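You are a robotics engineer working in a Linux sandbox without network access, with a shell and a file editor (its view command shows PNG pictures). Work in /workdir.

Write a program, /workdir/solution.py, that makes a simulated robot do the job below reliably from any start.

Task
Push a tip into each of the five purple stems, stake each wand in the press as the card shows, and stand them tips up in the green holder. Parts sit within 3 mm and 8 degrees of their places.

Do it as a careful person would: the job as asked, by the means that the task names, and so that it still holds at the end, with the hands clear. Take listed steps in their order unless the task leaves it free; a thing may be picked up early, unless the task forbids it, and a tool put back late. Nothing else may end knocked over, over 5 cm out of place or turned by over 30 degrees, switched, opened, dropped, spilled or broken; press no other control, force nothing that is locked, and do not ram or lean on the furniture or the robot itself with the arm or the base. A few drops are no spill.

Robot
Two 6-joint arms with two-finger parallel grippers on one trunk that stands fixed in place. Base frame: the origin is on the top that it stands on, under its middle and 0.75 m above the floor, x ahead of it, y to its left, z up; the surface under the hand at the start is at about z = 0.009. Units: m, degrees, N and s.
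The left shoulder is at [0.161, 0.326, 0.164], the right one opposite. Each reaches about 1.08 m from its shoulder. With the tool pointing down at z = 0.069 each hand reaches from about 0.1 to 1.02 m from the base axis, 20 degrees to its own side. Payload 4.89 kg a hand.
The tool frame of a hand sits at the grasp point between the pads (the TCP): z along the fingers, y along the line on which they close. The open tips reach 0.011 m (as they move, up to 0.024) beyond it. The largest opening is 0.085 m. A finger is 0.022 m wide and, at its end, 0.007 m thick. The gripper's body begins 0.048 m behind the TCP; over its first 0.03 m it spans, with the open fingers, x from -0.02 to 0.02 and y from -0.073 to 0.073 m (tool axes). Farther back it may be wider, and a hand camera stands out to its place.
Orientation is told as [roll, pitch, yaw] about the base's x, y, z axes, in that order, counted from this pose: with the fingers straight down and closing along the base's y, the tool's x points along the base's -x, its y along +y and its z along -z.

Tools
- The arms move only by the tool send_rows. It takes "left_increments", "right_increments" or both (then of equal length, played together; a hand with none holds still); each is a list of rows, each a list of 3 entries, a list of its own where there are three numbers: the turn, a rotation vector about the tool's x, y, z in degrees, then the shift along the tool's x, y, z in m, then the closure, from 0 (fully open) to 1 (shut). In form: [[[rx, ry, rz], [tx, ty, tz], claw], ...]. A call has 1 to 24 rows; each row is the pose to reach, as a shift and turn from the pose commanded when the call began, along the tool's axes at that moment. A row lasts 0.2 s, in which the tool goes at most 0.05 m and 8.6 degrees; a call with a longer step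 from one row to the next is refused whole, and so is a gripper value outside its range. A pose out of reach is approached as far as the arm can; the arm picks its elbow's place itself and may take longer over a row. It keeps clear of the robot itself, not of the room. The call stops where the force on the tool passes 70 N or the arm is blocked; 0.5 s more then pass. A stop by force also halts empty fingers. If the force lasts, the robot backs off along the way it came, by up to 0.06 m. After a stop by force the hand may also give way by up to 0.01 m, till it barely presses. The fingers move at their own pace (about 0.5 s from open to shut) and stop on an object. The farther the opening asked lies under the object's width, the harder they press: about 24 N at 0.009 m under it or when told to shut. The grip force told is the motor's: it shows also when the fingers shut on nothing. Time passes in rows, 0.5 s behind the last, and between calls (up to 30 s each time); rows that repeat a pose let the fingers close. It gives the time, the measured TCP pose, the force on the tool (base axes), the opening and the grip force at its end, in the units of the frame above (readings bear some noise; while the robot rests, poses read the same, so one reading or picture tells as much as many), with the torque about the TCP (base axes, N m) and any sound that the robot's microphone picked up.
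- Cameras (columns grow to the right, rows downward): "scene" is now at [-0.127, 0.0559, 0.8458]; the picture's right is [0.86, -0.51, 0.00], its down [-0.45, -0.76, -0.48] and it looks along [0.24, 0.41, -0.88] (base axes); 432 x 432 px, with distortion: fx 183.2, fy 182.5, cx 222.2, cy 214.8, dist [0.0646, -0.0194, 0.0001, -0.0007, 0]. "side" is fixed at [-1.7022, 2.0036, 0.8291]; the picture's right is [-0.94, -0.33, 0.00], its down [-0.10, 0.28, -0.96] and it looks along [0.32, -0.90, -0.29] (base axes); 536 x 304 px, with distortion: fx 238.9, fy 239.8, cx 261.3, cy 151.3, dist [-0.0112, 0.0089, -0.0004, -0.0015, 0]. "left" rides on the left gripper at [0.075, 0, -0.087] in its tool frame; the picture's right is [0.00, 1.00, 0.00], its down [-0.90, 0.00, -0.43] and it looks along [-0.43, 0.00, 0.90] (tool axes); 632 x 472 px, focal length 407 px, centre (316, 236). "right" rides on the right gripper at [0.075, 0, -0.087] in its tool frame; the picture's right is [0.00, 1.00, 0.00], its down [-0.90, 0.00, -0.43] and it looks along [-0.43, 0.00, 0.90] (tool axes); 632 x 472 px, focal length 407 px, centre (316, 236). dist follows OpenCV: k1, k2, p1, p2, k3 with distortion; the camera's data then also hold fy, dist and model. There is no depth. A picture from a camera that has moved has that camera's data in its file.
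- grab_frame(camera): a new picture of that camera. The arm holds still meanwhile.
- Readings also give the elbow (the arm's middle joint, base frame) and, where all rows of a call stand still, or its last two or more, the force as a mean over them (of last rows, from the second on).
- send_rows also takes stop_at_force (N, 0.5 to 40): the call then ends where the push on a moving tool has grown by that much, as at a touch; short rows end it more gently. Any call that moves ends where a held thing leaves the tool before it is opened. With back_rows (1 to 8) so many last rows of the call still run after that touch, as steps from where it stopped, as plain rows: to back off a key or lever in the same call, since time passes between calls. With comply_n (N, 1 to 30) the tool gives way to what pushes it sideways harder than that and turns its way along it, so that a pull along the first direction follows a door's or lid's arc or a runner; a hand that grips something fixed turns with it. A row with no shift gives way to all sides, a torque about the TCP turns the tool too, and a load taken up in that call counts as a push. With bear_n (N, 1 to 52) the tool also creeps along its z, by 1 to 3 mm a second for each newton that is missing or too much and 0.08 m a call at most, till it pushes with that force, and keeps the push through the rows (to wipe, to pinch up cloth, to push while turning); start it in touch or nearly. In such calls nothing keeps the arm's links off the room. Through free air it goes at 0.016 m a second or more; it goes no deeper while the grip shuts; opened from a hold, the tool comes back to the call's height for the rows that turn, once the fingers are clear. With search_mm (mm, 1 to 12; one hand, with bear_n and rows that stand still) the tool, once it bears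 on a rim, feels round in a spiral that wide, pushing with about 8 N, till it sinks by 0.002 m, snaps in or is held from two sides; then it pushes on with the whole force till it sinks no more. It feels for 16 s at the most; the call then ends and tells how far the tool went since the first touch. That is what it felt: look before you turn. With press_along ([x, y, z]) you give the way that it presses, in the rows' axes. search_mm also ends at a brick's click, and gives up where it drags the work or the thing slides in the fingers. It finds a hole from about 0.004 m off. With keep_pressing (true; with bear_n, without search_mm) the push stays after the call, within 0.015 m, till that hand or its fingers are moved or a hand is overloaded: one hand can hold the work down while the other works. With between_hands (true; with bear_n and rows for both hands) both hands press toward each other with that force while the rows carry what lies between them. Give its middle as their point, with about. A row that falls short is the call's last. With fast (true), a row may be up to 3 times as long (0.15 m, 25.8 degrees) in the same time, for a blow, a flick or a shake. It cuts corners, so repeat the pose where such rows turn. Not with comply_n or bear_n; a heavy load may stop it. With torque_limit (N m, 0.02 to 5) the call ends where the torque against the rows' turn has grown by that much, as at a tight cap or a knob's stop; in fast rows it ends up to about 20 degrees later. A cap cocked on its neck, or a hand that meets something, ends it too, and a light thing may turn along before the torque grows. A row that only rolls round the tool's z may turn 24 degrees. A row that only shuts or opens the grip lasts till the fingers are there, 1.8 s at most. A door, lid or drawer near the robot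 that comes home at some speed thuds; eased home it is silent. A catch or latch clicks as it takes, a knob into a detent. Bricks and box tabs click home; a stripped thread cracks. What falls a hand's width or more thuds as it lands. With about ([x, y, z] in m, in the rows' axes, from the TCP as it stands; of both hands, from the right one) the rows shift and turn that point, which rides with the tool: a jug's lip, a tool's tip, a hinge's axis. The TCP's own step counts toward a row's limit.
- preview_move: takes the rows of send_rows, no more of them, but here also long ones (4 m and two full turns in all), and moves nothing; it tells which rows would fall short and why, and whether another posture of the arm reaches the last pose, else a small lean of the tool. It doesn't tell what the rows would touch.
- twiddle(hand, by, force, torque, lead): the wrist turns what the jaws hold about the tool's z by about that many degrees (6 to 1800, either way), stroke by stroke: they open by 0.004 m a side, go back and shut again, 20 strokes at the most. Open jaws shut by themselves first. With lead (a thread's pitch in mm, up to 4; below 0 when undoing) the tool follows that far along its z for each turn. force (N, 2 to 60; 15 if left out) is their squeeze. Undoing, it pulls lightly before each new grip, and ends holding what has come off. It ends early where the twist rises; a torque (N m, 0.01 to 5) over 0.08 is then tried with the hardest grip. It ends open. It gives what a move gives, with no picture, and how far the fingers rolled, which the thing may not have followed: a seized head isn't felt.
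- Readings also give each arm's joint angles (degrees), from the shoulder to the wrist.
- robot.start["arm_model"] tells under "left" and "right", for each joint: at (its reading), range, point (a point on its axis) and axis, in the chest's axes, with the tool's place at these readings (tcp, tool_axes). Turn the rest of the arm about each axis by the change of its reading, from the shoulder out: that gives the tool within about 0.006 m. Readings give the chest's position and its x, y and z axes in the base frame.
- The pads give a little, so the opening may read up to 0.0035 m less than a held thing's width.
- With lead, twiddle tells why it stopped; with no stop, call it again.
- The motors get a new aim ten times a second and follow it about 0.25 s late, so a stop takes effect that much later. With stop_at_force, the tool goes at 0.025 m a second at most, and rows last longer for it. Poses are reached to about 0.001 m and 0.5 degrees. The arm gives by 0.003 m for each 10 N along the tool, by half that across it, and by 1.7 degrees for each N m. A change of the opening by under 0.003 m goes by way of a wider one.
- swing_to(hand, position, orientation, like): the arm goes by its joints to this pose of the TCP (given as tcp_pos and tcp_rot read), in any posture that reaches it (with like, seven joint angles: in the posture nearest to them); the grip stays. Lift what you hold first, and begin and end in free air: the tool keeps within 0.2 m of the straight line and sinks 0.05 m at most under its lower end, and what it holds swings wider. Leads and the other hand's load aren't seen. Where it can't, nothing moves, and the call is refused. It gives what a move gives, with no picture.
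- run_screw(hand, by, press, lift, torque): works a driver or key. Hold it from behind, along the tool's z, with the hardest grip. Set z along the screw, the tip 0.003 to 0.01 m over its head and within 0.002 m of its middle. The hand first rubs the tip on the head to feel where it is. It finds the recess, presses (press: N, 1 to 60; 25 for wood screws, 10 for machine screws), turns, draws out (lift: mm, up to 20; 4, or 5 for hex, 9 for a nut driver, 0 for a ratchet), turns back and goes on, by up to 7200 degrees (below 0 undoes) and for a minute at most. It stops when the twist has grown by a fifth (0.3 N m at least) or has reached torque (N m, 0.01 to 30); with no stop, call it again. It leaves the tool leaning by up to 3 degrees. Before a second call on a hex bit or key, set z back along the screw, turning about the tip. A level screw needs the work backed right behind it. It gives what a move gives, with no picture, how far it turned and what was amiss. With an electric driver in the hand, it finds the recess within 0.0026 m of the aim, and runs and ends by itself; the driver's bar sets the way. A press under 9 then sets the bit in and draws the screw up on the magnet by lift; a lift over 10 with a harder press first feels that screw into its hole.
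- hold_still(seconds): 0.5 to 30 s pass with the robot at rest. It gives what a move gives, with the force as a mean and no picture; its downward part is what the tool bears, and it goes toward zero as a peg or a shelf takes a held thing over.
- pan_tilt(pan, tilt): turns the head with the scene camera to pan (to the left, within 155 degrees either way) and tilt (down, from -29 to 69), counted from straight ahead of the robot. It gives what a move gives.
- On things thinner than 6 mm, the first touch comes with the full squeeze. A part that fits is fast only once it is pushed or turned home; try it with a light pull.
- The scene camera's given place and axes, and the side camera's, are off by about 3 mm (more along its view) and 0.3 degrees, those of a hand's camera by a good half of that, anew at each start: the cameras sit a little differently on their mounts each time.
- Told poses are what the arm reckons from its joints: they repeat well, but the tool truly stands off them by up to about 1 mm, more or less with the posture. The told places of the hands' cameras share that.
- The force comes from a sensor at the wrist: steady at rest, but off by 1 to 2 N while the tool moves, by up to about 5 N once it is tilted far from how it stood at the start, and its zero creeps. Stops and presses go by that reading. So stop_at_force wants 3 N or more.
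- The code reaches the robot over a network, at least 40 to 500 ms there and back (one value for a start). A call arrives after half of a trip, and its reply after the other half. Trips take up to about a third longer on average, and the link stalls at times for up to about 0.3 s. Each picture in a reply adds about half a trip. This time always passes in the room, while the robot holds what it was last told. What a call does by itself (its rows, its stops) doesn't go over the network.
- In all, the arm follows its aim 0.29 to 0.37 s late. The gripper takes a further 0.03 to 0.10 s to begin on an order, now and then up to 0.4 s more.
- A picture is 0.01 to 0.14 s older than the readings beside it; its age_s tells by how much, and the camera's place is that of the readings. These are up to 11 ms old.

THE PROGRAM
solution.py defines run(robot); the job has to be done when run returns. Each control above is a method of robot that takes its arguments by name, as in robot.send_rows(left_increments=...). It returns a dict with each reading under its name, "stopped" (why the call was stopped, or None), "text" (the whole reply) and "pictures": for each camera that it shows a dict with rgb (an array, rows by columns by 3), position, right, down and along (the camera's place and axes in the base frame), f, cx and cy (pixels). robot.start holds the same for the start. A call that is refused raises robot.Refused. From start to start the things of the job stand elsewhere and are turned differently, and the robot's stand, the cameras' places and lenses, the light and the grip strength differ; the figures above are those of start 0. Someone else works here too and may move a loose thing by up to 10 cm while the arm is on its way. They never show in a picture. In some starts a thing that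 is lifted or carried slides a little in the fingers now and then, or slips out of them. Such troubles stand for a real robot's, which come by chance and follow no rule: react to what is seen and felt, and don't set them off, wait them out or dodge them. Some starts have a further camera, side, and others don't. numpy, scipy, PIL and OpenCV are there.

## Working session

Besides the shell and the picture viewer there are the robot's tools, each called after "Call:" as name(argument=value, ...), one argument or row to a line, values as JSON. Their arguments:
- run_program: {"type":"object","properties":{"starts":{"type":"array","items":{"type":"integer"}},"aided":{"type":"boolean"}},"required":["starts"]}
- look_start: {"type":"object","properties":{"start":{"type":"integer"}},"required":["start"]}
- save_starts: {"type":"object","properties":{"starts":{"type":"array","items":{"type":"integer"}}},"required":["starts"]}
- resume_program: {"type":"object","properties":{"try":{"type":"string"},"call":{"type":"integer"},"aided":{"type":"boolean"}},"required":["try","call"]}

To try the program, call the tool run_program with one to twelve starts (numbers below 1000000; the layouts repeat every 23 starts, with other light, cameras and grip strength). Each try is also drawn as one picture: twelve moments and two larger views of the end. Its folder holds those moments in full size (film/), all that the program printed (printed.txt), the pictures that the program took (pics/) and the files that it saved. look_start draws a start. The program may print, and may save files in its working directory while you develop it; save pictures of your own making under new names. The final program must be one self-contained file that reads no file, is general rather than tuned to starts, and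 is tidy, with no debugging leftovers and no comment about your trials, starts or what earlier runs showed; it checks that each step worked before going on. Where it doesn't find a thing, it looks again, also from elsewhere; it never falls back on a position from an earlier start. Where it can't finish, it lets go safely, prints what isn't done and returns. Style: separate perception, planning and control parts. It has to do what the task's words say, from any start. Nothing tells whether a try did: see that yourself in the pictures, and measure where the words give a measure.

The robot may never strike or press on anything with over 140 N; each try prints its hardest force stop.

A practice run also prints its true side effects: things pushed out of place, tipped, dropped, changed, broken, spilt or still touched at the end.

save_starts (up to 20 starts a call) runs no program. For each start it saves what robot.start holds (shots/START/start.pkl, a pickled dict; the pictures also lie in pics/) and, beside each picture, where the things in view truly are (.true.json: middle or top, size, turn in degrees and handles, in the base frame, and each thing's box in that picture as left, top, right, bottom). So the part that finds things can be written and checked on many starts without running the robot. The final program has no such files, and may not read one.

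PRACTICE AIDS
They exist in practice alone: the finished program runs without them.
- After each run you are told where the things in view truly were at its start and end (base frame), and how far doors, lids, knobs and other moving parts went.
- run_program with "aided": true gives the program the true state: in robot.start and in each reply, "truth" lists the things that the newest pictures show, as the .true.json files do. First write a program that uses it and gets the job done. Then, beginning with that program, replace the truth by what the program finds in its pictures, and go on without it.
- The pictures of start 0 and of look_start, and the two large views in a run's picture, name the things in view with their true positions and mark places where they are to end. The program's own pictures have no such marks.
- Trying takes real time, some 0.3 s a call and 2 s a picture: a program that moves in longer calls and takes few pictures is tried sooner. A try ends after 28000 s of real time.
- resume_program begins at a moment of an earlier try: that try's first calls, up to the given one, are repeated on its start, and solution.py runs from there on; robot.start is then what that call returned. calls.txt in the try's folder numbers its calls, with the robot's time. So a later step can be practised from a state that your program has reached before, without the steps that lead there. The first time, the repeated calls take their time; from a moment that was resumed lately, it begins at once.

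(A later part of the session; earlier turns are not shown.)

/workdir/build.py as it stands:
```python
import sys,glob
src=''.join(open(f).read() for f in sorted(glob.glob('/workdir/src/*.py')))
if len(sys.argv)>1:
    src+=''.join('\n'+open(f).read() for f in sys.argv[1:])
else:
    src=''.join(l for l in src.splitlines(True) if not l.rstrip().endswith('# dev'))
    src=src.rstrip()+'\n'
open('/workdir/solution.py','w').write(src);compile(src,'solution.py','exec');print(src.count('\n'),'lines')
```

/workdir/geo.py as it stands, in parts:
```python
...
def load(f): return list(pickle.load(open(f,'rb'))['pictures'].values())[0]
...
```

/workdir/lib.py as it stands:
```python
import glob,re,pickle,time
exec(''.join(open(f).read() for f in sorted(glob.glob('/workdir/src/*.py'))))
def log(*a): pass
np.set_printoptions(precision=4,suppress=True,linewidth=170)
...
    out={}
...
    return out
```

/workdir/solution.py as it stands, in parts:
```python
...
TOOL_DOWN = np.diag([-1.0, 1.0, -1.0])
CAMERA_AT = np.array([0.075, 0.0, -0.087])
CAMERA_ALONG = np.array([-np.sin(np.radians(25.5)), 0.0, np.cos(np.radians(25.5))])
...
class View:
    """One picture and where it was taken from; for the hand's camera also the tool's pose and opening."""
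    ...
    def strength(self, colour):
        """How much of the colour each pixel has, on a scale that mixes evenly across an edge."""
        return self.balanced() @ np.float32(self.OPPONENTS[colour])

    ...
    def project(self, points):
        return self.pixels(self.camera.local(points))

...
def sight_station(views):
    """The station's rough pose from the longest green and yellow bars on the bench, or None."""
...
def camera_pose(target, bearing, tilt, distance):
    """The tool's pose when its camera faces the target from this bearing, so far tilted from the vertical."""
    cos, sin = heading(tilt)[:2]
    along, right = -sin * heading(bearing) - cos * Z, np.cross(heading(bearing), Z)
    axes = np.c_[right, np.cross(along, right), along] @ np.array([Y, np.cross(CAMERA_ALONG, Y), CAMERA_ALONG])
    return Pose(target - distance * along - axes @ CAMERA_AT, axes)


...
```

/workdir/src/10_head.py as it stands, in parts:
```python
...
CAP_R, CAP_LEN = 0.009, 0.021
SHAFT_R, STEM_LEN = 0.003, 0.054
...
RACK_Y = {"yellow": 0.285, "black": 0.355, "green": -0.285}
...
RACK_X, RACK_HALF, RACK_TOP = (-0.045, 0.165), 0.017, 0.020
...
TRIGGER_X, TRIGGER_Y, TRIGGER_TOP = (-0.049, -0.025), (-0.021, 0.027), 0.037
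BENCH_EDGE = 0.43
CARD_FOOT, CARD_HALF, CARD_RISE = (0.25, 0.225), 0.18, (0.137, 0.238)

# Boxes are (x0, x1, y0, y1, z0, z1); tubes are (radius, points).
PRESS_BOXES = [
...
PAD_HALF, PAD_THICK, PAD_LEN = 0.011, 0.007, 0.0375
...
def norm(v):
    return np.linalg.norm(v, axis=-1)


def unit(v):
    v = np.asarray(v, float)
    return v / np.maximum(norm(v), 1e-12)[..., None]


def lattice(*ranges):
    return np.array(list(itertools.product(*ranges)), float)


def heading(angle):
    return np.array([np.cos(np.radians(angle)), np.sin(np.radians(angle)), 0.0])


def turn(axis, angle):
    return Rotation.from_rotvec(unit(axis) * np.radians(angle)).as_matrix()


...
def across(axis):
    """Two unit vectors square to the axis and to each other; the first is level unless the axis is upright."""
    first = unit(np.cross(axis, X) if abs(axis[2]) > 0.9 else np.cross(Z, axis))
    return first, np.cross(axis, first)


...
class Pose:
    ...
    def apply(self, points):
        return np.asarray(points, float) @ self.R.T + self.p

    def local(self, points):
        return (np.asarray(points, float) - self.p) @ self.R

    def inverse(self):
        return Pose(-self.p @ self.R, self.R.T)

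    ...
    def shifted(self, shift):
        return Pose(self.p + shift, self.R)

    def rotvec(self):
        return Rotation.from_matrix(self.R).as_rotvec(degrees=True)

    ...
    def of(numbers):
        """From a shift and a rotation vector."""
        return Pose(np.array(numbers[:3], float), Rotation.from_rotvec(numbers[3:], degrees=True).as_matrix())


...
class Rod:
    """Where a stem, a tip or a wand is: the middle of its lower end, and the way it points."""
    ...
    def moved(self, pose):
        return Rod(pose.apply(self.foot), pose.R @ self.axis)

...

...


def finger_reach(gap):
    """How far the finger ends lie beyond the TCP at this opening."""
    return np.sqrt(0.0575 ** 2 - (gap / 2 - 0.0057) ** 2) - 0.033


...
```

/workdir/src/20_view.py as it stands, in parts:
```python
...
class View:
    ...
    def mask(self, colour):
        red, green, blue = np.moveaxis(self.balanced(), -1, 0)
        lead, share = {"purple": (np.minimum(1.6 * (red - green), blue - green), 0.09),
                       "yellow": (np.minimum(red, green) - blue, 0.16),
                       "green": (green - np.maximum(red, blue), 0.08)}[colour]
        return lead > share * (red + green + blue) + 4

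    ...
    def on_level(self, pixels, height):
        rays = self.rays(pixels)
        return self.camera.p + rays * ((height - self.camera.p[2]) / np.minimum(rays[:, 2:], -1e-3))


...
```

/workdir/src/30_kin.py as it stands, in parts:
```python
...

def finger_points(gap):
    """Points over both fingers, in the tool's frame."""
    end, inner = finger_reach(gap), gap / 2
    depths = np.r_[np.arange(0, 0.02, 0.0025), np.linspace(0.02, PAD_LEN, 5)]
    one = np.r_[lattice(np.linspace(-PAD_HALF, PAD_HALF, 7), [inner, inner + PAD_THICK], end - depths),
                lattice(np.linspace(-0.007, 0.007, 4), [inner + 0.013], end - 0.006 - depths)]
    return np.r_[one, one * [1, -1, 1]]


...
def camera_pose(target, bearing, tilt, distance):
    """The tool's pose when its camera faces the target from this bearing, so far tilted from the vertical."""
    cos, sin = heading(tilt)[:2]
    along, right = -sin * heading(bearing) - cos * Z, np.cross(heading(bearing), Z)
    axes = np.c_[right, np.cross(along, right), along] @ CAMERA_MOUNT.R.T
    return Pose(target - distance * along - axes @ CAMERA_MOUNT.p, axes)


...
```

View /workdir/v/m.png

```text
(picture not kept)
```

```bash
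cd /workdir
cat > src/21_outline.py <<'E'
def block(x, y, z):
    return lattice(x, y, z)


def drum(radius, low, high):
    """Corners of a many-sided prism round the z axis."""
    ring = radius * np.array([heading(angle) for angle in range(0, 360, 10)])
    return np.r_[ring + low * Z, ring + high * Z]


def gripper_solids(gap):
    """Convex pieces round what the gripper hides from its own camera, in the tool's frame."""
    end, inner = finger_reach(gap), gap / 2
    pad = block((-PAD_HALF, PAD_HALF), (inner + 0.001, inner + PAD_THICK + 0.001), (end - PAD_LEN, end + 0.001))
    back = block((-0.009, 0.009), (inner + 0.002, inner + 0.016), (end - 0.055, end - 0.005))
    links = np.r_[block((-0.016, 0.016), (inner + 0.001, inner + 0.034), (end - 0.055, end - 0.037)),
                  block((-0.020, 0.020), (0.008, 0.068 + 0.11 * gap), [-0.072])]
    return [solid * (1, side, 1) for solid in (pad, back, links) for side in (1, -1)]


def hull_of(pixels):
    """Indices of the convex hull's corners, and the outward normals of the sides that follow them."""
    corners = cv2.convexHull(pixels.astype(np.float32), returnPoints=False)[:, 0]
    sides = unit(pixels[np.roll(corners, -1)] - pixels[corners])
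    normals = sides[:, ::-1] * (1, -1)
    return corners, normals * np.sign(((pixels[corners] - pixels.mean(0)) * normals).sum())


def outside(points, pixels):
    """How far the points lie outside the convex hull of the pixels."""
    corners, normals = hull_of(pixels)
    return (points @ normals.T - (pixels[corners] * normals).sum(1)).max(-1)


def in_sight(view, pixels, border=4):
    """Which pixels lie in the picture and not behind the gripper."""
    seen = np.all((pixels > border) & (pixels < view.size - 1 - border), axis=-1)
    for solid in gripper_solids(view.gap):
        seen &= outside(pixels, view.project(view.tool.apply(solid))) > 0
    return seen


def outline(view, solids, seen, spacing=2.5):
    """Points along the outline of a body of convex pieces that has this pose before the camera: in the body's
    frame, in the picture, and their outward normals there."""
    flats = [view.pixels(seen.apply(solid)) for solid in solids]
    found = []
    for solid, flat in zip(solids, flats):
        corners, normals = hull_of(flat)
        loop = np.r_[corners, corners[0]]
        marks = np.r_[0, np.cumsum(norm(np.diff(flat[loop], axis=0)))]
        count = int(np.clip(marks[-1] / spacing, 4, 400))
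        place = np.interp((np.arange(count) + 0.5) * marks[-1] / count, marks, range(len(loop)))
        side, share = place.astype(int), place[:, None] % 1
        points = solid[loop[side]] * (1 - share) + solid[loop[side + 1]] * share
        pixels = view.pixels(seen.apply(points))
        keep = in_sight(view, pixels) & (seen.apply(points)[:, 2] > 0.02)
        for other in flats:
            if other is not flat:
                keep &= outside(pixels, other) > 1.0
        found.append((points[keep], pixels[keep], normals[side][keep]))
    return tuple(np.concatenate(part) for part in zip(*found))


def sample(image, pixels):
    return ndimage.map_coordinates(image, [pixels[..., 1], pixels[..., 0]], order=1, mode="nearest", output=float)


def find_edges(image, pixels, normals, reach):
    """Along each normal, where the image falls most steeply: how far out that is, and by how much a pixel."""
    steps = np.arange(-reach - 2, reach + 2.1, 0.5)
    profiles = sample(image, pixels[:, None] + steps[:, None] * normals[:, None])
    fall = -2 * ndimage.gaussian_filter1d(profiles, 1.4, axis=1, order=1, mode="nearest")
    peak = 4 + np.argmax(fall[:, 4:-4], axis=1)
    before, at, after = (fall[np.arange(len(peak)), peak + k] for k in (-1, 0, 1))
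    offsets = steps[peak] + 0.25 * (after - before) / np.maximum(2 * at - before - after, 1e-6)
    return np.clip(offsets, -reach, reach), at * (at >= np.maximum(before, after))


@dataclass
class Fit:
    values: np.ndarray
    support: float


def fit_outline(views, colour, solids, place, spread, reaches=(8, 4, 2.5, 2), shown=None):
    """The values for which place(values, view), the body's pose before the camera, lays its outline on the
    colour's edges. The values are expected to lie within about the spread of zero. Support is the share of
    the outline that then lies on an edge; shown(points) tells which points of the body can be seen."""
    spread = np.asarray(spread, float)
    images = [view.strength(colour) for view in views]
    scaled, support = np.zeros(len(spread) + 1), 0.0
    for reach in reaches:
        matches = []
        for view, image in zip(views, images):
            points, pixels, normals = outline(view, solids, place(scaled[:-1] * spread, view))
            if shown is not None:
                points, pixels, normals = (part[shown(points)] for part in (points, pixels, normals))
            offsets, falls = find_edges(image, pixels, normals, reach)
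            matches.append((view, points, pixels + offsets[:, None] * normals, normals, falls))
        trust = np.clip(np.concatenate([match[-1] for match in matches]) / 4 - 0.6, 0, 1)
        if trust.sum() < 8:
            return Fit(scaled[:-1] * spread, 0.0)

        def misses(guess):
            return np.concatenate([
                ((view.pixels(place(guess[:-1] * spread, view).apply(points)) - edges) * normals).sum(1)
                for view, points, edges, normals, _ in matches]) + 0.15 * guess[-1]

        for _ in range(4):
            miss = misses(scaled)
            slopes = np.array([misses(scaled + 0.01 * step) - miss for step in np.eye(len(scaled))]) / 0.01
            weights = trust / (1 + (miss / (0.3 * reach)) ** 2)
            scaled -= np.linalg.solve(slopes * weights @ slopes.T + np.eye(len(scaled)), slopes * weights @ miss + scaled)
        support = np.mean((trust > 0) & (np.abs(misses(scaled)) < 1.0))
    FITS.append((matches, misses(scaled), trust, scaled[-1] * 0.15))  # dev
    del FITS[:-3]  # dev
    return Fit(scaled[:-1] * spread, float(support))


FITS = []  # dev
RACK_SOLIDS = [block(RACK_X, (-RACK_HALF, RACK_HALF), (0, RACK_TOP))]


def level_pose(values):
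    """From a shift and a turn about the vertical."""
    return Pose(np.array(values[:3]), turn(Z, values[3]))


def fit_fixture(views, colour, solids, guess, spread=(0.002, 0.002, 0.0005, 0.5), **options):
    """The pose of something that stands level on the bench, and the support for it."""
    fit = fit_outline(views, colour, solids, lambda values, view: view.camera.inverse() * guess * level_pose(values),
                      spread, **options)
    return guess * level_pose(fit.values), fit.support


def calibrate(views, rack):
    """The camera's pose on the tool and the yellow rack's pose, from views of the rack from all round."""
    def place(values, view):
        return (view.tool * CAMERA_MOUNT * Pose.of(values[:6])).inverse() * rack * level_pose(values[6:])

    spread = (0.002, 0.002, 0.003, 0.3, 0.3, 0.3, 0.01, 0.01, 0.001, 2)
    fit = fit_outline(views, "yellow", RACK_SOLIDS, place, spread, (16, 8, 4, 2.5, 2))
    return CAMERA_MOUNT * Pose.of(fit.values[:6]), rack * level_pose(fit.values[6:]), fit.support


E
python3 - <<'E'
s=open('/workdir/src/30_kin.py').read()
old=s[s.index('def lattice'):s.index('def finger_points')]
s=s.replace(old,'')
s=s.replace("@ np.array([Y, np.cross(CAMERA_ALONG, Y), CAMERA_ALONG])","@ CAMERA_MOUNT.R.T").replace("axes @ CAMERA_AT","axes @ CAMERA_MOUNT.p")
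open('/workdir/src/30_kin.py','w').write(s)
s=open('/workdir/src/10_head.py').read()
s=s.replace('def heading(',old+'def heading(')
s=''.join(l for l in s.splitlines(True) if not l.startswith('CAMERA_A'))
s=s.replace('def finger_reach','''CAMERA_MOUNT = Pose(np.array([0.075, 0.0, -0.087]), turn(Y, -25.5) @ turn(Z, 90))


def finger_reach''')
open('/workdir/src/10_head.py','w').write(s)
E
cat >> lib.py <<'E'
def loadviews(f):
    out={}
    for v in pickle.load(open(f,'rb')):
        V=View(v['picture'],Pose(*v['tool']),v['gap']);V.told=V.camera;V.camera=V.tool*CAMERA_MOUNT;V.truth=v.get('truth');out[v['name']]=V
    return out
E
python3 - <<'E'
from lib import *
for s in (0,2,4):
    V=loadviews('runs/012_start%d/survey.pkl'%s);vs=[V[k] for k in 'abcde']
    S=sight_station(vs[:2]);t=time.time()
    m,rack,sup=calibrate(vs,S*Pose(RACK_Y['yellow']*Y,np.eye(3)))
    d=CAMERA_MOUNT.inverse()*m
    print(s,S.p,'mount',(d.p*1000).round(2),d.rotvec().round(2),'rack',rack.p*1000,rack.rotvec()[2].round(2),sup,round(time.time()-t,1),FITS[-1][3])
    ma,mi,tr,b=FITS[-1];i=0
    for view,pts,e,n,f in ma:
        r=mi[i:i+len(pts)];i+=len(pts);o=[]
        for nm,sel in [('x0',pts[:,0]<-0.0449),('x1',pts[:,0]>0.1649),('y-',pts[:,1]<-0.0169),('y+',pts[:,1]>0.0169)]:
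            for z,zs in [('t',pts[:,2]>0.0199),('b',pts[:,2]<0.0001)]:
                if (sel&zs).sum()>5:o.append('%s%s %.2f'%(nm,z,np.median(r[sel&zs])))
        print('   ',o)
    for v in V.values(): v.camera=v.tool*m
    g,sup=fit_fixture([V['g']],'green',RACK_SOLIDS,rack*Pose(-0.57*Y,np.eye(3)));print('  green',g.p*1000,g.rotvec()[2].round(2),sup)
    for k in ('p','q','pq'):
        g,sup=fit_fixture([V[c] for c in k],'black',[block(TRIGGER_X,TRIGGER_Y,(0.033,TRIGGER_TOP))],rack*Pose(-0.285*Y,np.eye(3)),shown=lambda p:p[:,2]>0.0369);print('  press',k,g.p*1000,g.rotvec()[2].round(2),sup)
E
```

```text
0 [0.2485 0.4708 0.    ] mount [ 1.51 -0.87  1.82] [ 0.   -0.21  0.34] rack [249.8627 755.6061  -0.1943] -0.48 0.9497021839841164 0.2 0.001909409878929485
    ['x0b 0.09', 'x1t -0.51', 'y-t -0.09', 'y+t -0.11']
    ['x0t -0.18', 'x1t 0.12', 'y-t 0.26', 'y+b 0.03']
    ['x0t -0.30', 'y-t -0.18', 'y+t -0.04']
    ['x0t -0.01', 'x1t -0.20', 'y-b 0.02', 'y+t 0.05']
    ['x0t -0.04', 'x1t -0.02', 'y-t 0.09', 'y+b 0.12']
  green [250.5093 185.7136  -0.133 ] -0.59 0.8633879781420765
  press p [250.3923 470.2508  -0.2309] -0.37 0.9622641509433962
  press q [250.1774 470.4273  -0.3496] -0.49 1.0
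  press pq [250.3613 470.354   -0.1901] -0.39 0.9807692307692307
2 [0.2516 0.0716 0.    ] mount [-1.83  0.18  1.14] [-0.27  0.11 -0.15] rack [249.8739 354.6936   0.0349] 0.13 0.9645203679369251 0.3 -0.0578488931711203
    ['x0t -0.90', 'x1t 0.34', 'y-t -0.09', 'y+t -0.18']
    ['x0t -0.15', 'x1t 0.09', 'y-t 0.12', 'y+b 0.23']
    ['x0t -0.02', 'x1t -0.23', 'y-t -0.18', 'y+t -0.20']
    ['x0t 0.14', 'x1t 0.00', 'y-b 0.16', 'y+t 0.04']
    ['x0t 0.18', 'x1t -0.08', 'y-t 0.03', 'y+b 0.07']
  green [ 249.7732 -214.78      0.1313] 0.14 0.860655737704918
  press p [249.8968  70.5849   0.0241] 0.09 0.8867924528301887
  press q [250.3756  70.2461  -0.138 ] 0.04 1.0
  press pq [249.784   70.2847  -0.8687] 0.07 0.9565217391304348
4 [0.2512 0.3682 0.    ] mount [ 0.49 -0.15  0.28] [ 0.08  0.2  -0.05] rack [249.9054 654.9383  -0.3151] 0.01 0.9644012944983819 0.5 -0.06782497888185011
    ['x0t -0.65', 'x1t -0.01', 'y-t -0.24', 'y+t -0.09']
    ['x0t -0.07', 'x1t -0.27', 'y-t 0.16', 'y+b 0.19']
    ['x0t 0.01', 'x1t -0.36', 'y-t -0.22', 'y+t -0.15']
    ['x0t -0.18', 'x1t 0.14', 'y-b 0.09', 'y+t -0.11']
    ['x0t 0.03', 'x1t 0.19', 'y-t 0.19', 'y+b 0.15']
  green [250.0114  84.9902  -0.5562] 0.05 0.8591160220994475
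  press p [250.179  370.7685  -0.3364] -0.01 0.8679245283018868
  press q [250.4455 370.042   -0.5846] -0.0 1.0
  press pq [249.9548 370.141   -1.2562] 0.01 0.9473684210526315
```

```bash
cd /workdir && python3 - <<'E'
s=open('/workdir/src/21_outline.py').read()
s=s.replace('def calibrate(views, rack):','def calibrate(views, rack, turn_spread):').replace("0.01, 0.01, 0.001, 2)","0.01, 0.01, 0.0003, turn_spread)")
open('/workdir/src/21_outline.py','w').write(s)
E
cat >> lib.py <<'E'
def calib(V):
    vs=[V[k] for k in 'abcde'];S=sight_station(vs[:2])
    m,rack,sup=calibrate(vs,S*Pose(RACK_Y['yellow']*Y,np.eye(3)),2)
    V['g'].camera=V['g'].tool*m
    g,_=fit_fixture([V['g']],'green',RACK_SOLIDS,rack*Pose(-0.57*Y,np.eye(3)),(0.006,0.002,0.0005,0.5),reaches=(16,8,4,2))
    y=unit((rack.p-g.p)*(1,1,0));rack=Pose(rack.p*(1,1,0),np.c_[np.cross(y,Z),y,Z])
    m,rack,sup=calibrate(vs,rack,0.02)
    for v in V.values(): v.camera=v.tool*m
    return m,rack
E
python3 - <<'E'
from lib import *
for s in (0,2,4):
    V=loadviews('runs/012_start%d/survey.pkl'%s)
    m,rack=calib(V);d=CAMERA_MOUNT.inverse()*m
    print(s,'mount',(d.p*1000).round(2),d.rotvec().round(2),'rack',rack.p*1000,rack.rotvec()[2].round(2),FITS[-1][3])
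    g=0.085;end=finger_reach(g)
    pad=block((-PAD_HALF,PAD_HALF),(g/2,g/2+PAD_THICK),(end-0.03,end))
    for side in (1,-1):
        f=fit_outline([V[k] for k in 'abcdep'],'black',[pad*(1,side,1)],lambda x,v:m.inverse()*Pose(np.r_[0,x],np.eye(3)),(0.002,0.002),shown=lambda p:(np.abs(p[:,1])<g/2+0.0001)&(p[:,2]>end-0.025)|(p[:,2]>end-1e-5)&(p[:,0]>0.0109))
        print('  pad',side,f.values*1000,f.support)
E
```

```text
0 mount [ 1.29 -1.41  1.8 ] [-0.11 -0.12 -0.17] rack [249.8997 755.1344  -0.1864] 0.06 -0.004985775876361196
  pad 1 [0.9955 1.1563] 0.7525252525252525
  pad -1 [-0.0123  0.6786] 0.8160919540229885
2 mount [-1.82  0.22  1.16] [-0.26  0.09 -0.01] rack [249.8554 354.8313  -0.0059] -0.01 -0.052092740477573306
  pad 1 [-0.0026  0.4382] 0.8538011695906432
  pad -1 [-0.9526  0.    ] 0.967741935483871
4 mount [0.44 0.02 0.13] [ 0.09  0.21 -0.05] rack [249.8907 654.9439  -0.1087] 0.01 -0.07213342793181605
  pad 1 [-0.0464  0.147 ] 0.8511904761904762
  pad -1 [-0.6312  0.4026] 0.8333333333333334
```

```bash
cd /workdir && python3 - <<'E'
s=open('/workdir/src/20_view.py').read()
s=s.replace('''                       "green": (green - np.maximum(red, blue), 0.08)}[colour]''','''                       "green": (green - np.maximum(red, blue), 0.08),
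                       "red": (red - green - 1.5 * np.abs(green - blue), 0.05)}[colour]''')
open('/workdir/src/20_view.py','w').write(s)
E
cat > src/22_parts.py <<'E'
STEM_SOLIDS = [drum(CAP_R, 0, CAP_LEN), drum(SHAFT_R, CAP_LEN, STEM_LEN)]
STEM_CORE = np.r_[drum(0.7 * CAP_R, 0.003, CAP_LEN - 0.002)[::6], np.outer(np.linspace(0.027, 0.051, 12), Z)]


def rod_frame(rod):
    return Pose(rod.foot, np.column_stack([*across(rod.axis), rod.axis]))


def directions(count):
    """Unit vectors spread evenly over the sphere."""
    heights = np.linspace(-1, 1, count)
    return np.array([np.sqrt(1 - z * z) * heading(137.508 * k) + z * Z for k, z in enumerate(heights)])


def nudged(rod, values):
    """The rod shifted, and turned about a point near its middle."""
    pivot = rod.at(0.02)
    return Rod(rod.foot - pivot, rod.axis).moved(Pose.of(values).shifted(pivot))


def fit_stem(views, rod, spread, floor=-1.0, reaches=(8, 4, 2.5, 2)):
    """The stem near this rod, and the support for it. What lies under the floor is hidden."""
    fit = fit_outline(views, "purple", STEM_SOLIDS,
                      lambda values, view: view.camera.inverse() * rod_frame(nudged(rod, values)),
                      spread, reaches, lambda points: rod_frame(rod).apply(points)[:, 2] > floor)
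    return nudged(rod, fit.values), fit.support


def crossing(origins, rays):
    """The point nearest to all rays, and how far it is from the farthest."""
    flat = np.eye(3) - rays[:, :, None] * rays[:, None, :]
    point = np.linalg.solve(flat.sum(0) + 1e-9 * np.eye(3), np.einsum("kij,kj->i", flat, origins))
    return point, norm(np.einsum("kij,kj->ki", flat, point - origins)).max()


class Shadow:
    """What is purple in a view, leaving out the drawings on the card."""

    def __init__(self, view, card):
        self.view = view
        mask = ndimage.binary_fill_holes(ndimage.binary_closing(view.mask("purple"), iterations=2))
        drawings = card.apply([(share * CARD_RISE[0], y, share * CARD_RISE[1])
                               for share in (0.22, 1) for y in (-CARD_HALF, CARD_HALF)])
        pixels = np.argwhere(mask)
        if len(pixels) and view.camera.local(drawings)[:, 2].max() > 0.02:
            rays, normal = view.rays(pixels[:, ::-1]), np.cross(drawings[1] - drawings[0], drawings[2] - drawings[0])
            depths = (drawings[0] - view.camera.p) @ normal / (rays @ normal + 1e-12)
            hits = card.local(view.camera.p + rays * depths[:, None])
            drawn = (depths > 0) & (np.abs(hits[:, 1]) < CARD_HALF) & (hits[:, 2] > 0.25 * CARD_RISE[1])
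            mask[tuple(pixels[drawn].T)] = False
        self.mask = mask.astype(np.float32)
        self.open = np.zeros(mask.shape, np.uint8)
        self.open[2:-2, 2:-2] = 1
        for solid in gripper_solids(view.gap):
            corners = cv2.convexHull(view.project(view.tool.apply(solid)).astype(np.float32))
            cv2.fillConvexPoly(self.open, np.clip(corners, -9999, 9999).astype(np.int32), 0)

    def caps(self):
        """For each thick spot, the ray to it and how far off it would be if it were a cap."""
        depth = cv2.GaussianBlur(ndimage.distance_transform_edt(self.mask), (0, 0), 1.5)
        spots = np.argwhere((depth > 4) & (depth == ndimage.maximum_filter(depth, 11)))
        return [(self.view.rays(spot[::-1])[0], CAP_R * self.view.focal[0] / (depth[tuple(spot)] + 1)) for spot in spots]

    def votes(self, points):
        """For each point 1 on purple, -1 off it and 0 out of sight."""
        pixels = self.view.project(points)
        return (2 * sample(self.mask, pixels) - 1) * sample(self.open, pixels)


def find_stems(views, card):
    """Every stem that at least two of the views show, however it stands or lies."""
    shadows = [Shadow(view, card) for view in views]
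    caps = [(shadow.view.camera.p, *cap) for shadow in shadows for cap in shadow.caps()]
    ways, guesses = directions(700), []
    for pair in itertools.combinations(caps, 2):
        origins, rays, ranges = (np.array(part) for part in zip(*pair))
        if norm(origins[0] - origins[1]) < 0.03:
            continue
        middle, miss = crossing(origins, rays)
        sizes = norm(middle - origins) / ranges
        if miss > 0.003 or not 0 < middle[2] < 0.12 or sizes.min() < 0.55 or sizes.max() > 1.7:
            continue
        shafts = middle + ways[:, None] * np.linspace(0.014, 0.041, 10)[:, None]
        axis = ways[np.argmax(sum(shadow.votes(shafts).mean(1) for shadow in shadows))]
        rod = Rod(middle - CAP_LEN / 2 * axis, axis)
        guesses.append((sum(shadow.votes(rod_frame(rod).apply(STEM_CORE)).mean() for shadow in shadows), rod))
    stems = []
    for score, rod in sorted(guesses, key=lambda guess: -guess[0]):
        if score < 0.7 or any(norm(rod.at(CAP_LEN / 2) - stem.at(CAP_LEN / 2)) < 1.5 * CAP_R for stem in stems):
            continue
        showing = [shadow.view for shadow in shadows if shadow.votes(rod_frame(rod).apply(STEM_CORE)).mean() > 0]
        rod, support = fit_stem(showing, rod, (0.003,) * 3 + (10,) * 3)
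        votes = np.array([shadow.votes(rod_frame(rod).apply(STEM_CORE)).mean() for shadow in shadows])
        if support > 0.5 and (votes > 0.3).sum() >= 2 and votes.sum() > 1:
            stems.append(rod)
        log("   stem?", rod.foot.round(4), rod.axis.round(2), round(support, 2), votes.round(1))  # dev
    return stems


E
python3 - <<'E'
from lib import *
import lib
lib.log=print
for s,card in ((0,(0.591,0.681,4)),(2,(0.575,0.294,0)),(4,None)):
    V=loadviews('runs/012_start%d/survey.pkl'%s)
    m,rack=calib(V);vs=[V[k] for k in 'abcde']
    T={tuple(t['centre']):t for v in vs for t in v.truth}
    if card is None:
        c=[t for t in T.values() if 'staking card' in t['name']]
        card=(*c[0]['centre'][:2],c[0]['yaw']+90) if c else (0.59,0.595,0)
    C=level_pose([*card[:2],0,card[2]])*Pose(-0.089*X,np.eye(3))
    for v in vs:
        px=np.argwhere(v.mask('red'))[:,::-1]
        if len(px)>30: print('  red',len(px),[np.percentile(C.local(v.on_level(px,z))[:,0],[10,50,90]) for z in (0.02,0.025)],np.percentile(C.local(v.on_level(px,0.022))[:,1],[1,99]))
    t=time.time();st=find_stems(vs,C);print(time.time()-t)
    tc=np.array([k for k,t in T.items() if t['name']=='purple stem'])
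    for r in st: d=tc-r.at(0.027);print('  err',(d[np.argmin(norm(d))]*1000).round(1),end='')
    print()
E
```

```text
  red 991 [array([0.0124, 0.016 , 0.0195]), array([0.0068, 0.0102, 0.0136])] [-0.0665  0.1622]
  red 845 [array([0.0104, 0.0138, 0.0172]), array([0.0053, 0.0086, 0.012 ])] [-0.1112  0.14  ]
  red 496 [array([0.0114, 0.0147, 0.0183]), array([0.0069, 0.0101, 0.0137])] [0.1041 0.165 ]
  red 944 [array([0.011 , 0.016 , 0.0213]), array([0.0019, 0.0068, 0.0119])] [-0.1486  0.1632]
   stem? [0.33   0.8793 0.0003] [-0.  0.  1.] 0.88 [0.9 0.8 0.7 1.  0.9]
   stem? [0.3431 0.7828 0.0003] [-0.    0.01  1.  ] 0.78 [0.8 0.8 0.4 0.8 1. ]
   stem? [0.3723 0.891  0.0218] [ 0.24  0.18 -0.95] 0.38 [ 0.9  0.7 -0.   0.4  0.5]
   stem? [0.3726 0.891  0.0217] [ 0.12  0.18 -0.98] 0.4 [0.6 0.6 0.6 0.5 0.2]
   stem? [0.3723 0.8911 0.0217] [ 0.24  0.17 -0.96] 0.39 [ 0.9  0.8 -0.   0.4  0.5]
   stem? [0.3727 0.891  0.0217] [ 0.08  0.18 -0.98] 0.4 [0.4 0.5 1.  0.4 0.1]
   stem? [0.3727 0.891  0.0217] [ 0.07  0.17 -0.98] 0.42 [0.4 0.5 1.  0.4 0.1]
   stem? [0.3727 0.891  0.0217] [ 0.09  0.18 -0.98] 0.4 [0.4 0.5 0.9 0.4 0.1]
   stem? [0.1574 0.8188 0.0087] [-1.   -0.04 -0.  ] 0.94 [0.  1.  1.  0.9 0. ]
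   stem? [0.2056 0.7268 0.0001] [0.01 0.01 1.  ] 0.68 [1.  0.7 0.8 0.4 0.8]
2.0593888759613037
  err [ 0.1 -0.4 -0.3]  err [-0.  -0.1 -0.3]  err [ 0.6 -0.6  0.4]  err [ 0.2 -0.1 -0.1]
  red 613 [array([0.0102, 0.0127, 0.0153]), array([0.0049, 0.0074, 0.0098])] [-0.0676  0.157 ]
  red 888 [array([0.0094, 0.0119, 0.0147]), array([0.0055, 0.008 , 0.0107])] [-0.0359  0.1266]
  red 731 [array([0.0086, 0.0111, 0.0139]), array([0.0047, 0.0072, 0.0099])] [0.0266 0.1584]
  red 523 [array([0.0118, 0.0152, 0.0191]), array([0.0041, 0.0075, 0.0112])] [-0.0868  0.1622]
   stem? [0.2887 0.2968 0.0088] [0.95 0.31 0.  ] 0.9 [1. 1. 1. 1. 1.]
   stem? [0.3584 0.4654 0.0091] [0.03 1.   0.  ] 0.98 [1.  0.7 0.9 1.  0.7]
   stem? [0.33   0.2846 0.0005] [-0.01  0.01  1.  ] 0.95 [0.9 0.9 1.  1.  1. ]
   stem? [0.2667 0.454  0.001 ] [-0.01 -0.02  1.  ] 0.59 [0.8 0.8 0.5 0.7 0.8]
   stem? [0.2627 0.4482 0.0374] [ 0.23  0.31 -0.92] 0.33 [ 1.  -0.3 -0.1  0.3  0.9]
   stem? [0.1718 0.3421 0.0186] [-0.6  -0.24 -0.77] 0.29 [ 0.   0.9  0.9 -0.1  0. ]
   stem? [ 0.1581  0.3418 -0.0021] [ 0.58 -0.08  0.81] 0.31 [-0.  0.  1.  1.  0.]
   stem? [0.1718 0.3409 0.018 ] [-0.64 -0.16 -0.75] 0.27 [0.  0.7 0.9 0.1 0. ]
   stem? [0.3197 0.3072 0.0548] [-0.57 -0.09 -0.82] 0.18 [-0.  -0.   0.7  0.3  0.3]
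1.2922470569610596
  err [-0.4  0.7  0.2]  err [ 0.7 -0.4 -0.2]  err [ 0.3  0.2 -0.5]  err [ 0.4  0.5 -1. ]
  red 859 [array([0.0104, 0.0131, 0.0158]), array([0.0056, 0.0083, 0.011 ])] [-0.0589  0.1589]
  red 1197 [array([0.0105, 0.0132, 0.016 ]), array([0.0069, 0.0095, 0.0123])] [-0.126   0.1636]
  red 1718 [array([0.0094, 0.0119, 0.0144]), array([0.0063, 0.0088, 0.0111])] [-0.0547  0.1591]
  red 886 [array([0.0112, 0.0152, 0.0197]), array([0.0033, 0.0071, 0.0115])] [-0.1131  0.1622]
   stem? [0.3772 0.752  0.0001] [-0.01 -0.    1.  ] 0.72 [0.9 0.9 0.8 0.7 1. ]
   stem? [0.2488 0.696  0.0008] [-0.    0.01  1.  ] 0.7 [1.  0.8 0.7 0.8 0.8]
   stem? [0.2145 0.7572 0.0006] [ 0.01 -0.01  1.  ] 0.78 [0.8 0.8 0.7 0.7 0. ]
   stem? [0.2517 0.7842 0.0009] [-0.   -0.02  1.  ] 0.98 [ 0.8 -0.2  0.4  1.   0. ]
   stem? [0.1676 0.5927 0.0234] [-0.49  0.04 -0.87] 0.49 [ 0.  -0.5  0.5  1.   0. ]
0.8077309131622314
  err [ 0.1  0.  -0.1]  err [ 0.3 -0.2 -0.8]  err [ 0.3  0.  -0.6]  err [ 0.3  0.2 -0.9]
```

```bash
cd /workdir && python3 - <<'E'
from lib import *
rows=[]
for s,P in ((0,(0.3725,0.893,0.025)),(2,(0.154,0.337,0.009)),(4,(0.163,0.593,0.02)),(4,(0.2517,0.7842,0.02))):
    V=loadviews('runs/012_start%d/survey.pkl'%s)
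    m,rack=calib(V);row=[]
    for k in 'abcde':
        v=V[k];c=tuple(np.clip(v.project(np.array(P)),0,v.size-1))
        sh=Shadow(v,Pose(np.array([2.,0,0]),np.eye(3)))
        im=v.rgb[:,:,::-1].copy();im[sh.open==0]//=2;im[sh.open==0,0]+=60
        im=cv2.resize(cv2.getRectSubPix(im,(100,80),c),None,fx=3,fy=3,interpolation=cv2.INTER_CUBIC)
        mk=cv2.resize(cv2.getRectSubPix(sh.mask,(100,80),c),None,fx=3,fy=3)>0.5
        im[mk&~ndimage.binary_erosion(mk)]=(0,255,0);row.append(im)
    rows.append(np.hstack(row))
cv2.imwrite('v/m.png',np.vstack(rows))
E
```

```text
(no output)
```

View /workdir/v/m.png

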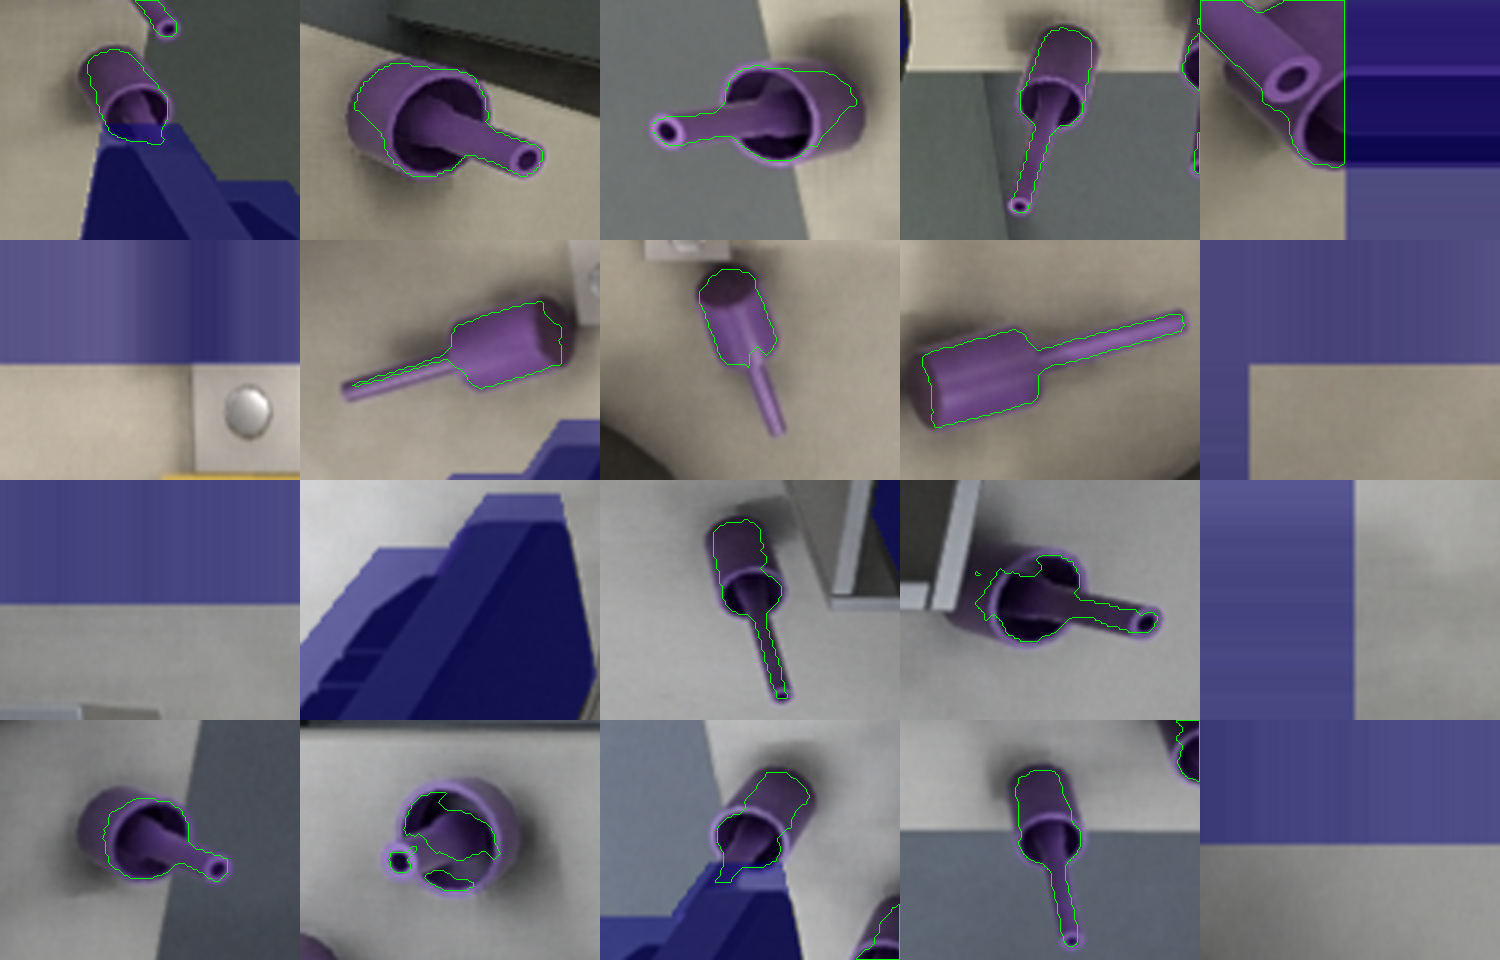

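```bash
cd /workdir && python3 - <<'E'
s=open('/workdir/src/20_view.py').read()
s=s.replace("blue - green), 0.09)","blue - green), 0.028)").replace("(red + green + blue) + 4","(red + green + blue) + 3.5")
open('/workdir/src/20_view.py','w').write(s)
s=open('/workdir/src/22_parts.py').read()
s=s.replace('''        axis = ways[np.argmax(sum(shadow.votes(shafts).mean(1) for shadow in shadows))]
''','''        scores = sum(shadow.votes(shafts).mean(1) for shadow in shadows)
        axis = ways[np.argmax(np.where(shafts[:, -1, 2] > -0.002, scores, -np.inf))]
''')
s+='''def find_card(views, station):
    """The card's pose from the red line along its foot, or None."""
    usual = station * Pose(np.r_[CARD_FOOT, 0], np.eye(3))
    pixels = [(view, np.argwhere(view.mask("red"))[:, ::-1]) for view in views]
    points = usual.local(np.concatenate([np.zeros((0, 3))] + [
        view.on_level(some, CARD_LINE[2]) for view, some in pixels if len(some)]))
    points = points[(np.abs(points[:, 0]) < 0.12) & (np.abs(points[:, 1]) < CARD_HALF + 0.1)]
    if len(points) < 100:
        return None
    bands = []
    for angle in np.arange(-30, 30.1, 0.5):
        counts, edges = np.histogram(points @ heading(angle), np.arange(-0.2, 0.2, 0.001))
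        counts = ndimage.gaussian_filter1d(counts.astype(float), 2)
        bands.append((counts.max(), angle, edges[np.argmax(counts)]))
    _, angle, far = max(bands)
    spans = np.sort(points[np.abs(points @ heading(angle) - far) < 0.004] @ heading(angle + 90))
    line = max(np.split(spans, np.nonzero(np.diff(spans) > 0.015)[0] + 1), key=len)
    if np.ptp(line) < 0.08:
        return None
    end = spans[spans < line[0] + 2 * CARD_LINE[1]][-3]
    return usual * level_pose((0, 0, 0, angle)) * Pose(np.r_[far - CARD_LINE[0], end - CARD_LINE[1], 0], np.eye(3))


'''
open('/workdir/src/22_parts.py','w').write(s)
s=open('/workdir/src/10_head.py').read()
s=s.replace("(0.137, 0.238)\n","(0.137, 0.238)\nCARD_LINE = (0.008, 0.164, 0.0245)  # the left end of its red line, from the middle of its foot\n")
open('/workdir/src/10_head.py','w').write(s)
E
python3 - <<'E'
from lib import *
import lib
lib.log=print
for s,card in ((0,(0.591,0.681,4)),(2,(0.575,0.294,0)),(4,(0,0,0))):
    V=loadviews('runs/012_start%d/survey.pkl'%s)
    m,rack=calib(V);vs=[V[k] for k in 'abcde']
    C=level_pose([*card[:2],0,card[2]])*Pose(-0.089*X,np.eye(3))
    c=find_card(vs,rack*Pose(-0.285*Y,np.eye(3)));print('card',C.p,c.p,c.rotvec())
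    t=time.time();st=find_stems(vs,c);print(time.time()-t)
for s in range(23):
    r=pickle.load(open('shots/%d/start.pkl'%s,'rb'))
    print(s,[int(View(r['pictures'][k]).mask('purple').sum()) for k in('left','right')],end=' ')
E
```

```text
card [0.5022 0.6748 0.    ] [ 0.5034  0.6755 -0.0002] [0.     0.     4.0577]
   stem? [0.33   0.8793 0.0003] [-0.01  0.    1.  ] 0.88 [1. 1. 1. 1. 1.]
   stem? [0.3432 0.7828 0.0003] [-0.01  0.01  1.  ] 0.77 [0.9 1.  1.  0.8 1. ]
   stem? [0.2056 0.7268 0.0001] [0.01 0.01 1.  ] 0.68 [1.  0.7 0.9 1.  0.8]
   stem? [0.373  0.8916 0.0007] [-0.   -0.01  1.  ] 0.89 [0.4 1.  1.  1.  0.3]
   stem? [0.1574 0.8188 0.0087] [-1.   -0.04 -0.  ] 0.94 [0. 1. 1. 1. 0.]
   stem? [0.3123 0.8823 0.0742] [ 0.35 -0.05 -0.94] 0.27 [-0.5  0.8 -0.6 -0.7  0.4]
1.5972542762756348
card [0.486 0.294 0.   ] [ 0.4859  0.2917 -0.    ] [0.     0.     0.4916]
   stem? [0.2887 0.2968 0.0087] [0.95 0.31 0.  ] 0.9 [1. 1. 1. 1. 1.]
   stem? [0.33   0.2846 0.0005] [-0.01  0.01  1.  ] 0.95 [1. 1. 1. 1. 1.]
   stem? [0.2667 0.454  0.0009] [-0.   -0.02  1.  ] 0.6 [0.9 1.  1.  0.8 0.9]
   stem? [0.3584 0.4654 0.0091] [0.03 1.   0.  ] 0.98 [1.  0.7 1.  1.  0.8]
   stem? [0.3584 0.4654 0.0092] [ 0.03  1.   -0.  ] 0.98 [1.  0.7 1.  1.  0.8]
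   stem? [0.3584 0.4653 0.0092] [ 0.03  1.   -0.  ] 0.98 [1.  0.7 1.  1.  0.8]
   stem? [0.3584 0.4653 0.0092] [ 0.03  1.   -0.  ] 0.97 [1.  0.7 1.  1.  0.8]
   stem? [0.1799 0.3445 0.0092] [-0.95 -0.3  -0.01] 0.94 [0. 1. 1. 1. 0.]
   stem? [0.2581 0.4428 0.0544] [ 0.21  0.31 -0.93] 0.14 [1.  0.2 0.2 0.2 0.8]
   stem? [0.3183 0.3065 0.0553] [-0.45 -0.03 -0.89] 0.12 [0.2 0.2 0.8 0.4 0.5]
2.462038278579712
card [-0.089  0.     0.   ] [ 0.4514  0.6028 -0.0001] [ 0.     0.    -4.488]
   stem? [0.2488 0.696  0.0008] [-0.    0.01  1.  ] 0.7 [1.  0.9 1.  1.  1. ]
   stem? [0.3772 0.752  0.0002] [-0.01 -0.    1.  ] 0.72 [0.9 1.  0.9 0.8 1. ]
   stem? [0.2145 0.7572 0.0005] [ 0.01 -0.01  1.  ] 0.78 [1.  1.  1.  0.8 0. ]
   stem? [0.2516 0.7842 0.0008] [ 0.   -0.01  1.  ] 0.95 [1.  1.  0.6 1.  0. ]
   stem? [0.1653 0.5928 0.0007] [0.03 0.   1.  ] 0.73 [0. 0. 1. 1. 0.]
1.0665295124053955
0 [3179, 10] 1 [2260, 76] 2 [0, 859] 3 [3598, 83] 4 [2451, 105] 5 [0, 3096] 6 [2033, 95] 7 [2090, 65] 8 [1981, 28] 9 [4184, 131] 10 [4093, 12] 11 [4521, 2879] 12 [2548, 32] 13 [3148, 32] 14 [2579, 21] 15 [0, 2879] 16 [3309, 81] 17 [4021, 71] 18 [2219, 68] 19 [4464, 0] 20 [3605, 15] 21 [2829, 40] 22 [2604, 13] 
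```

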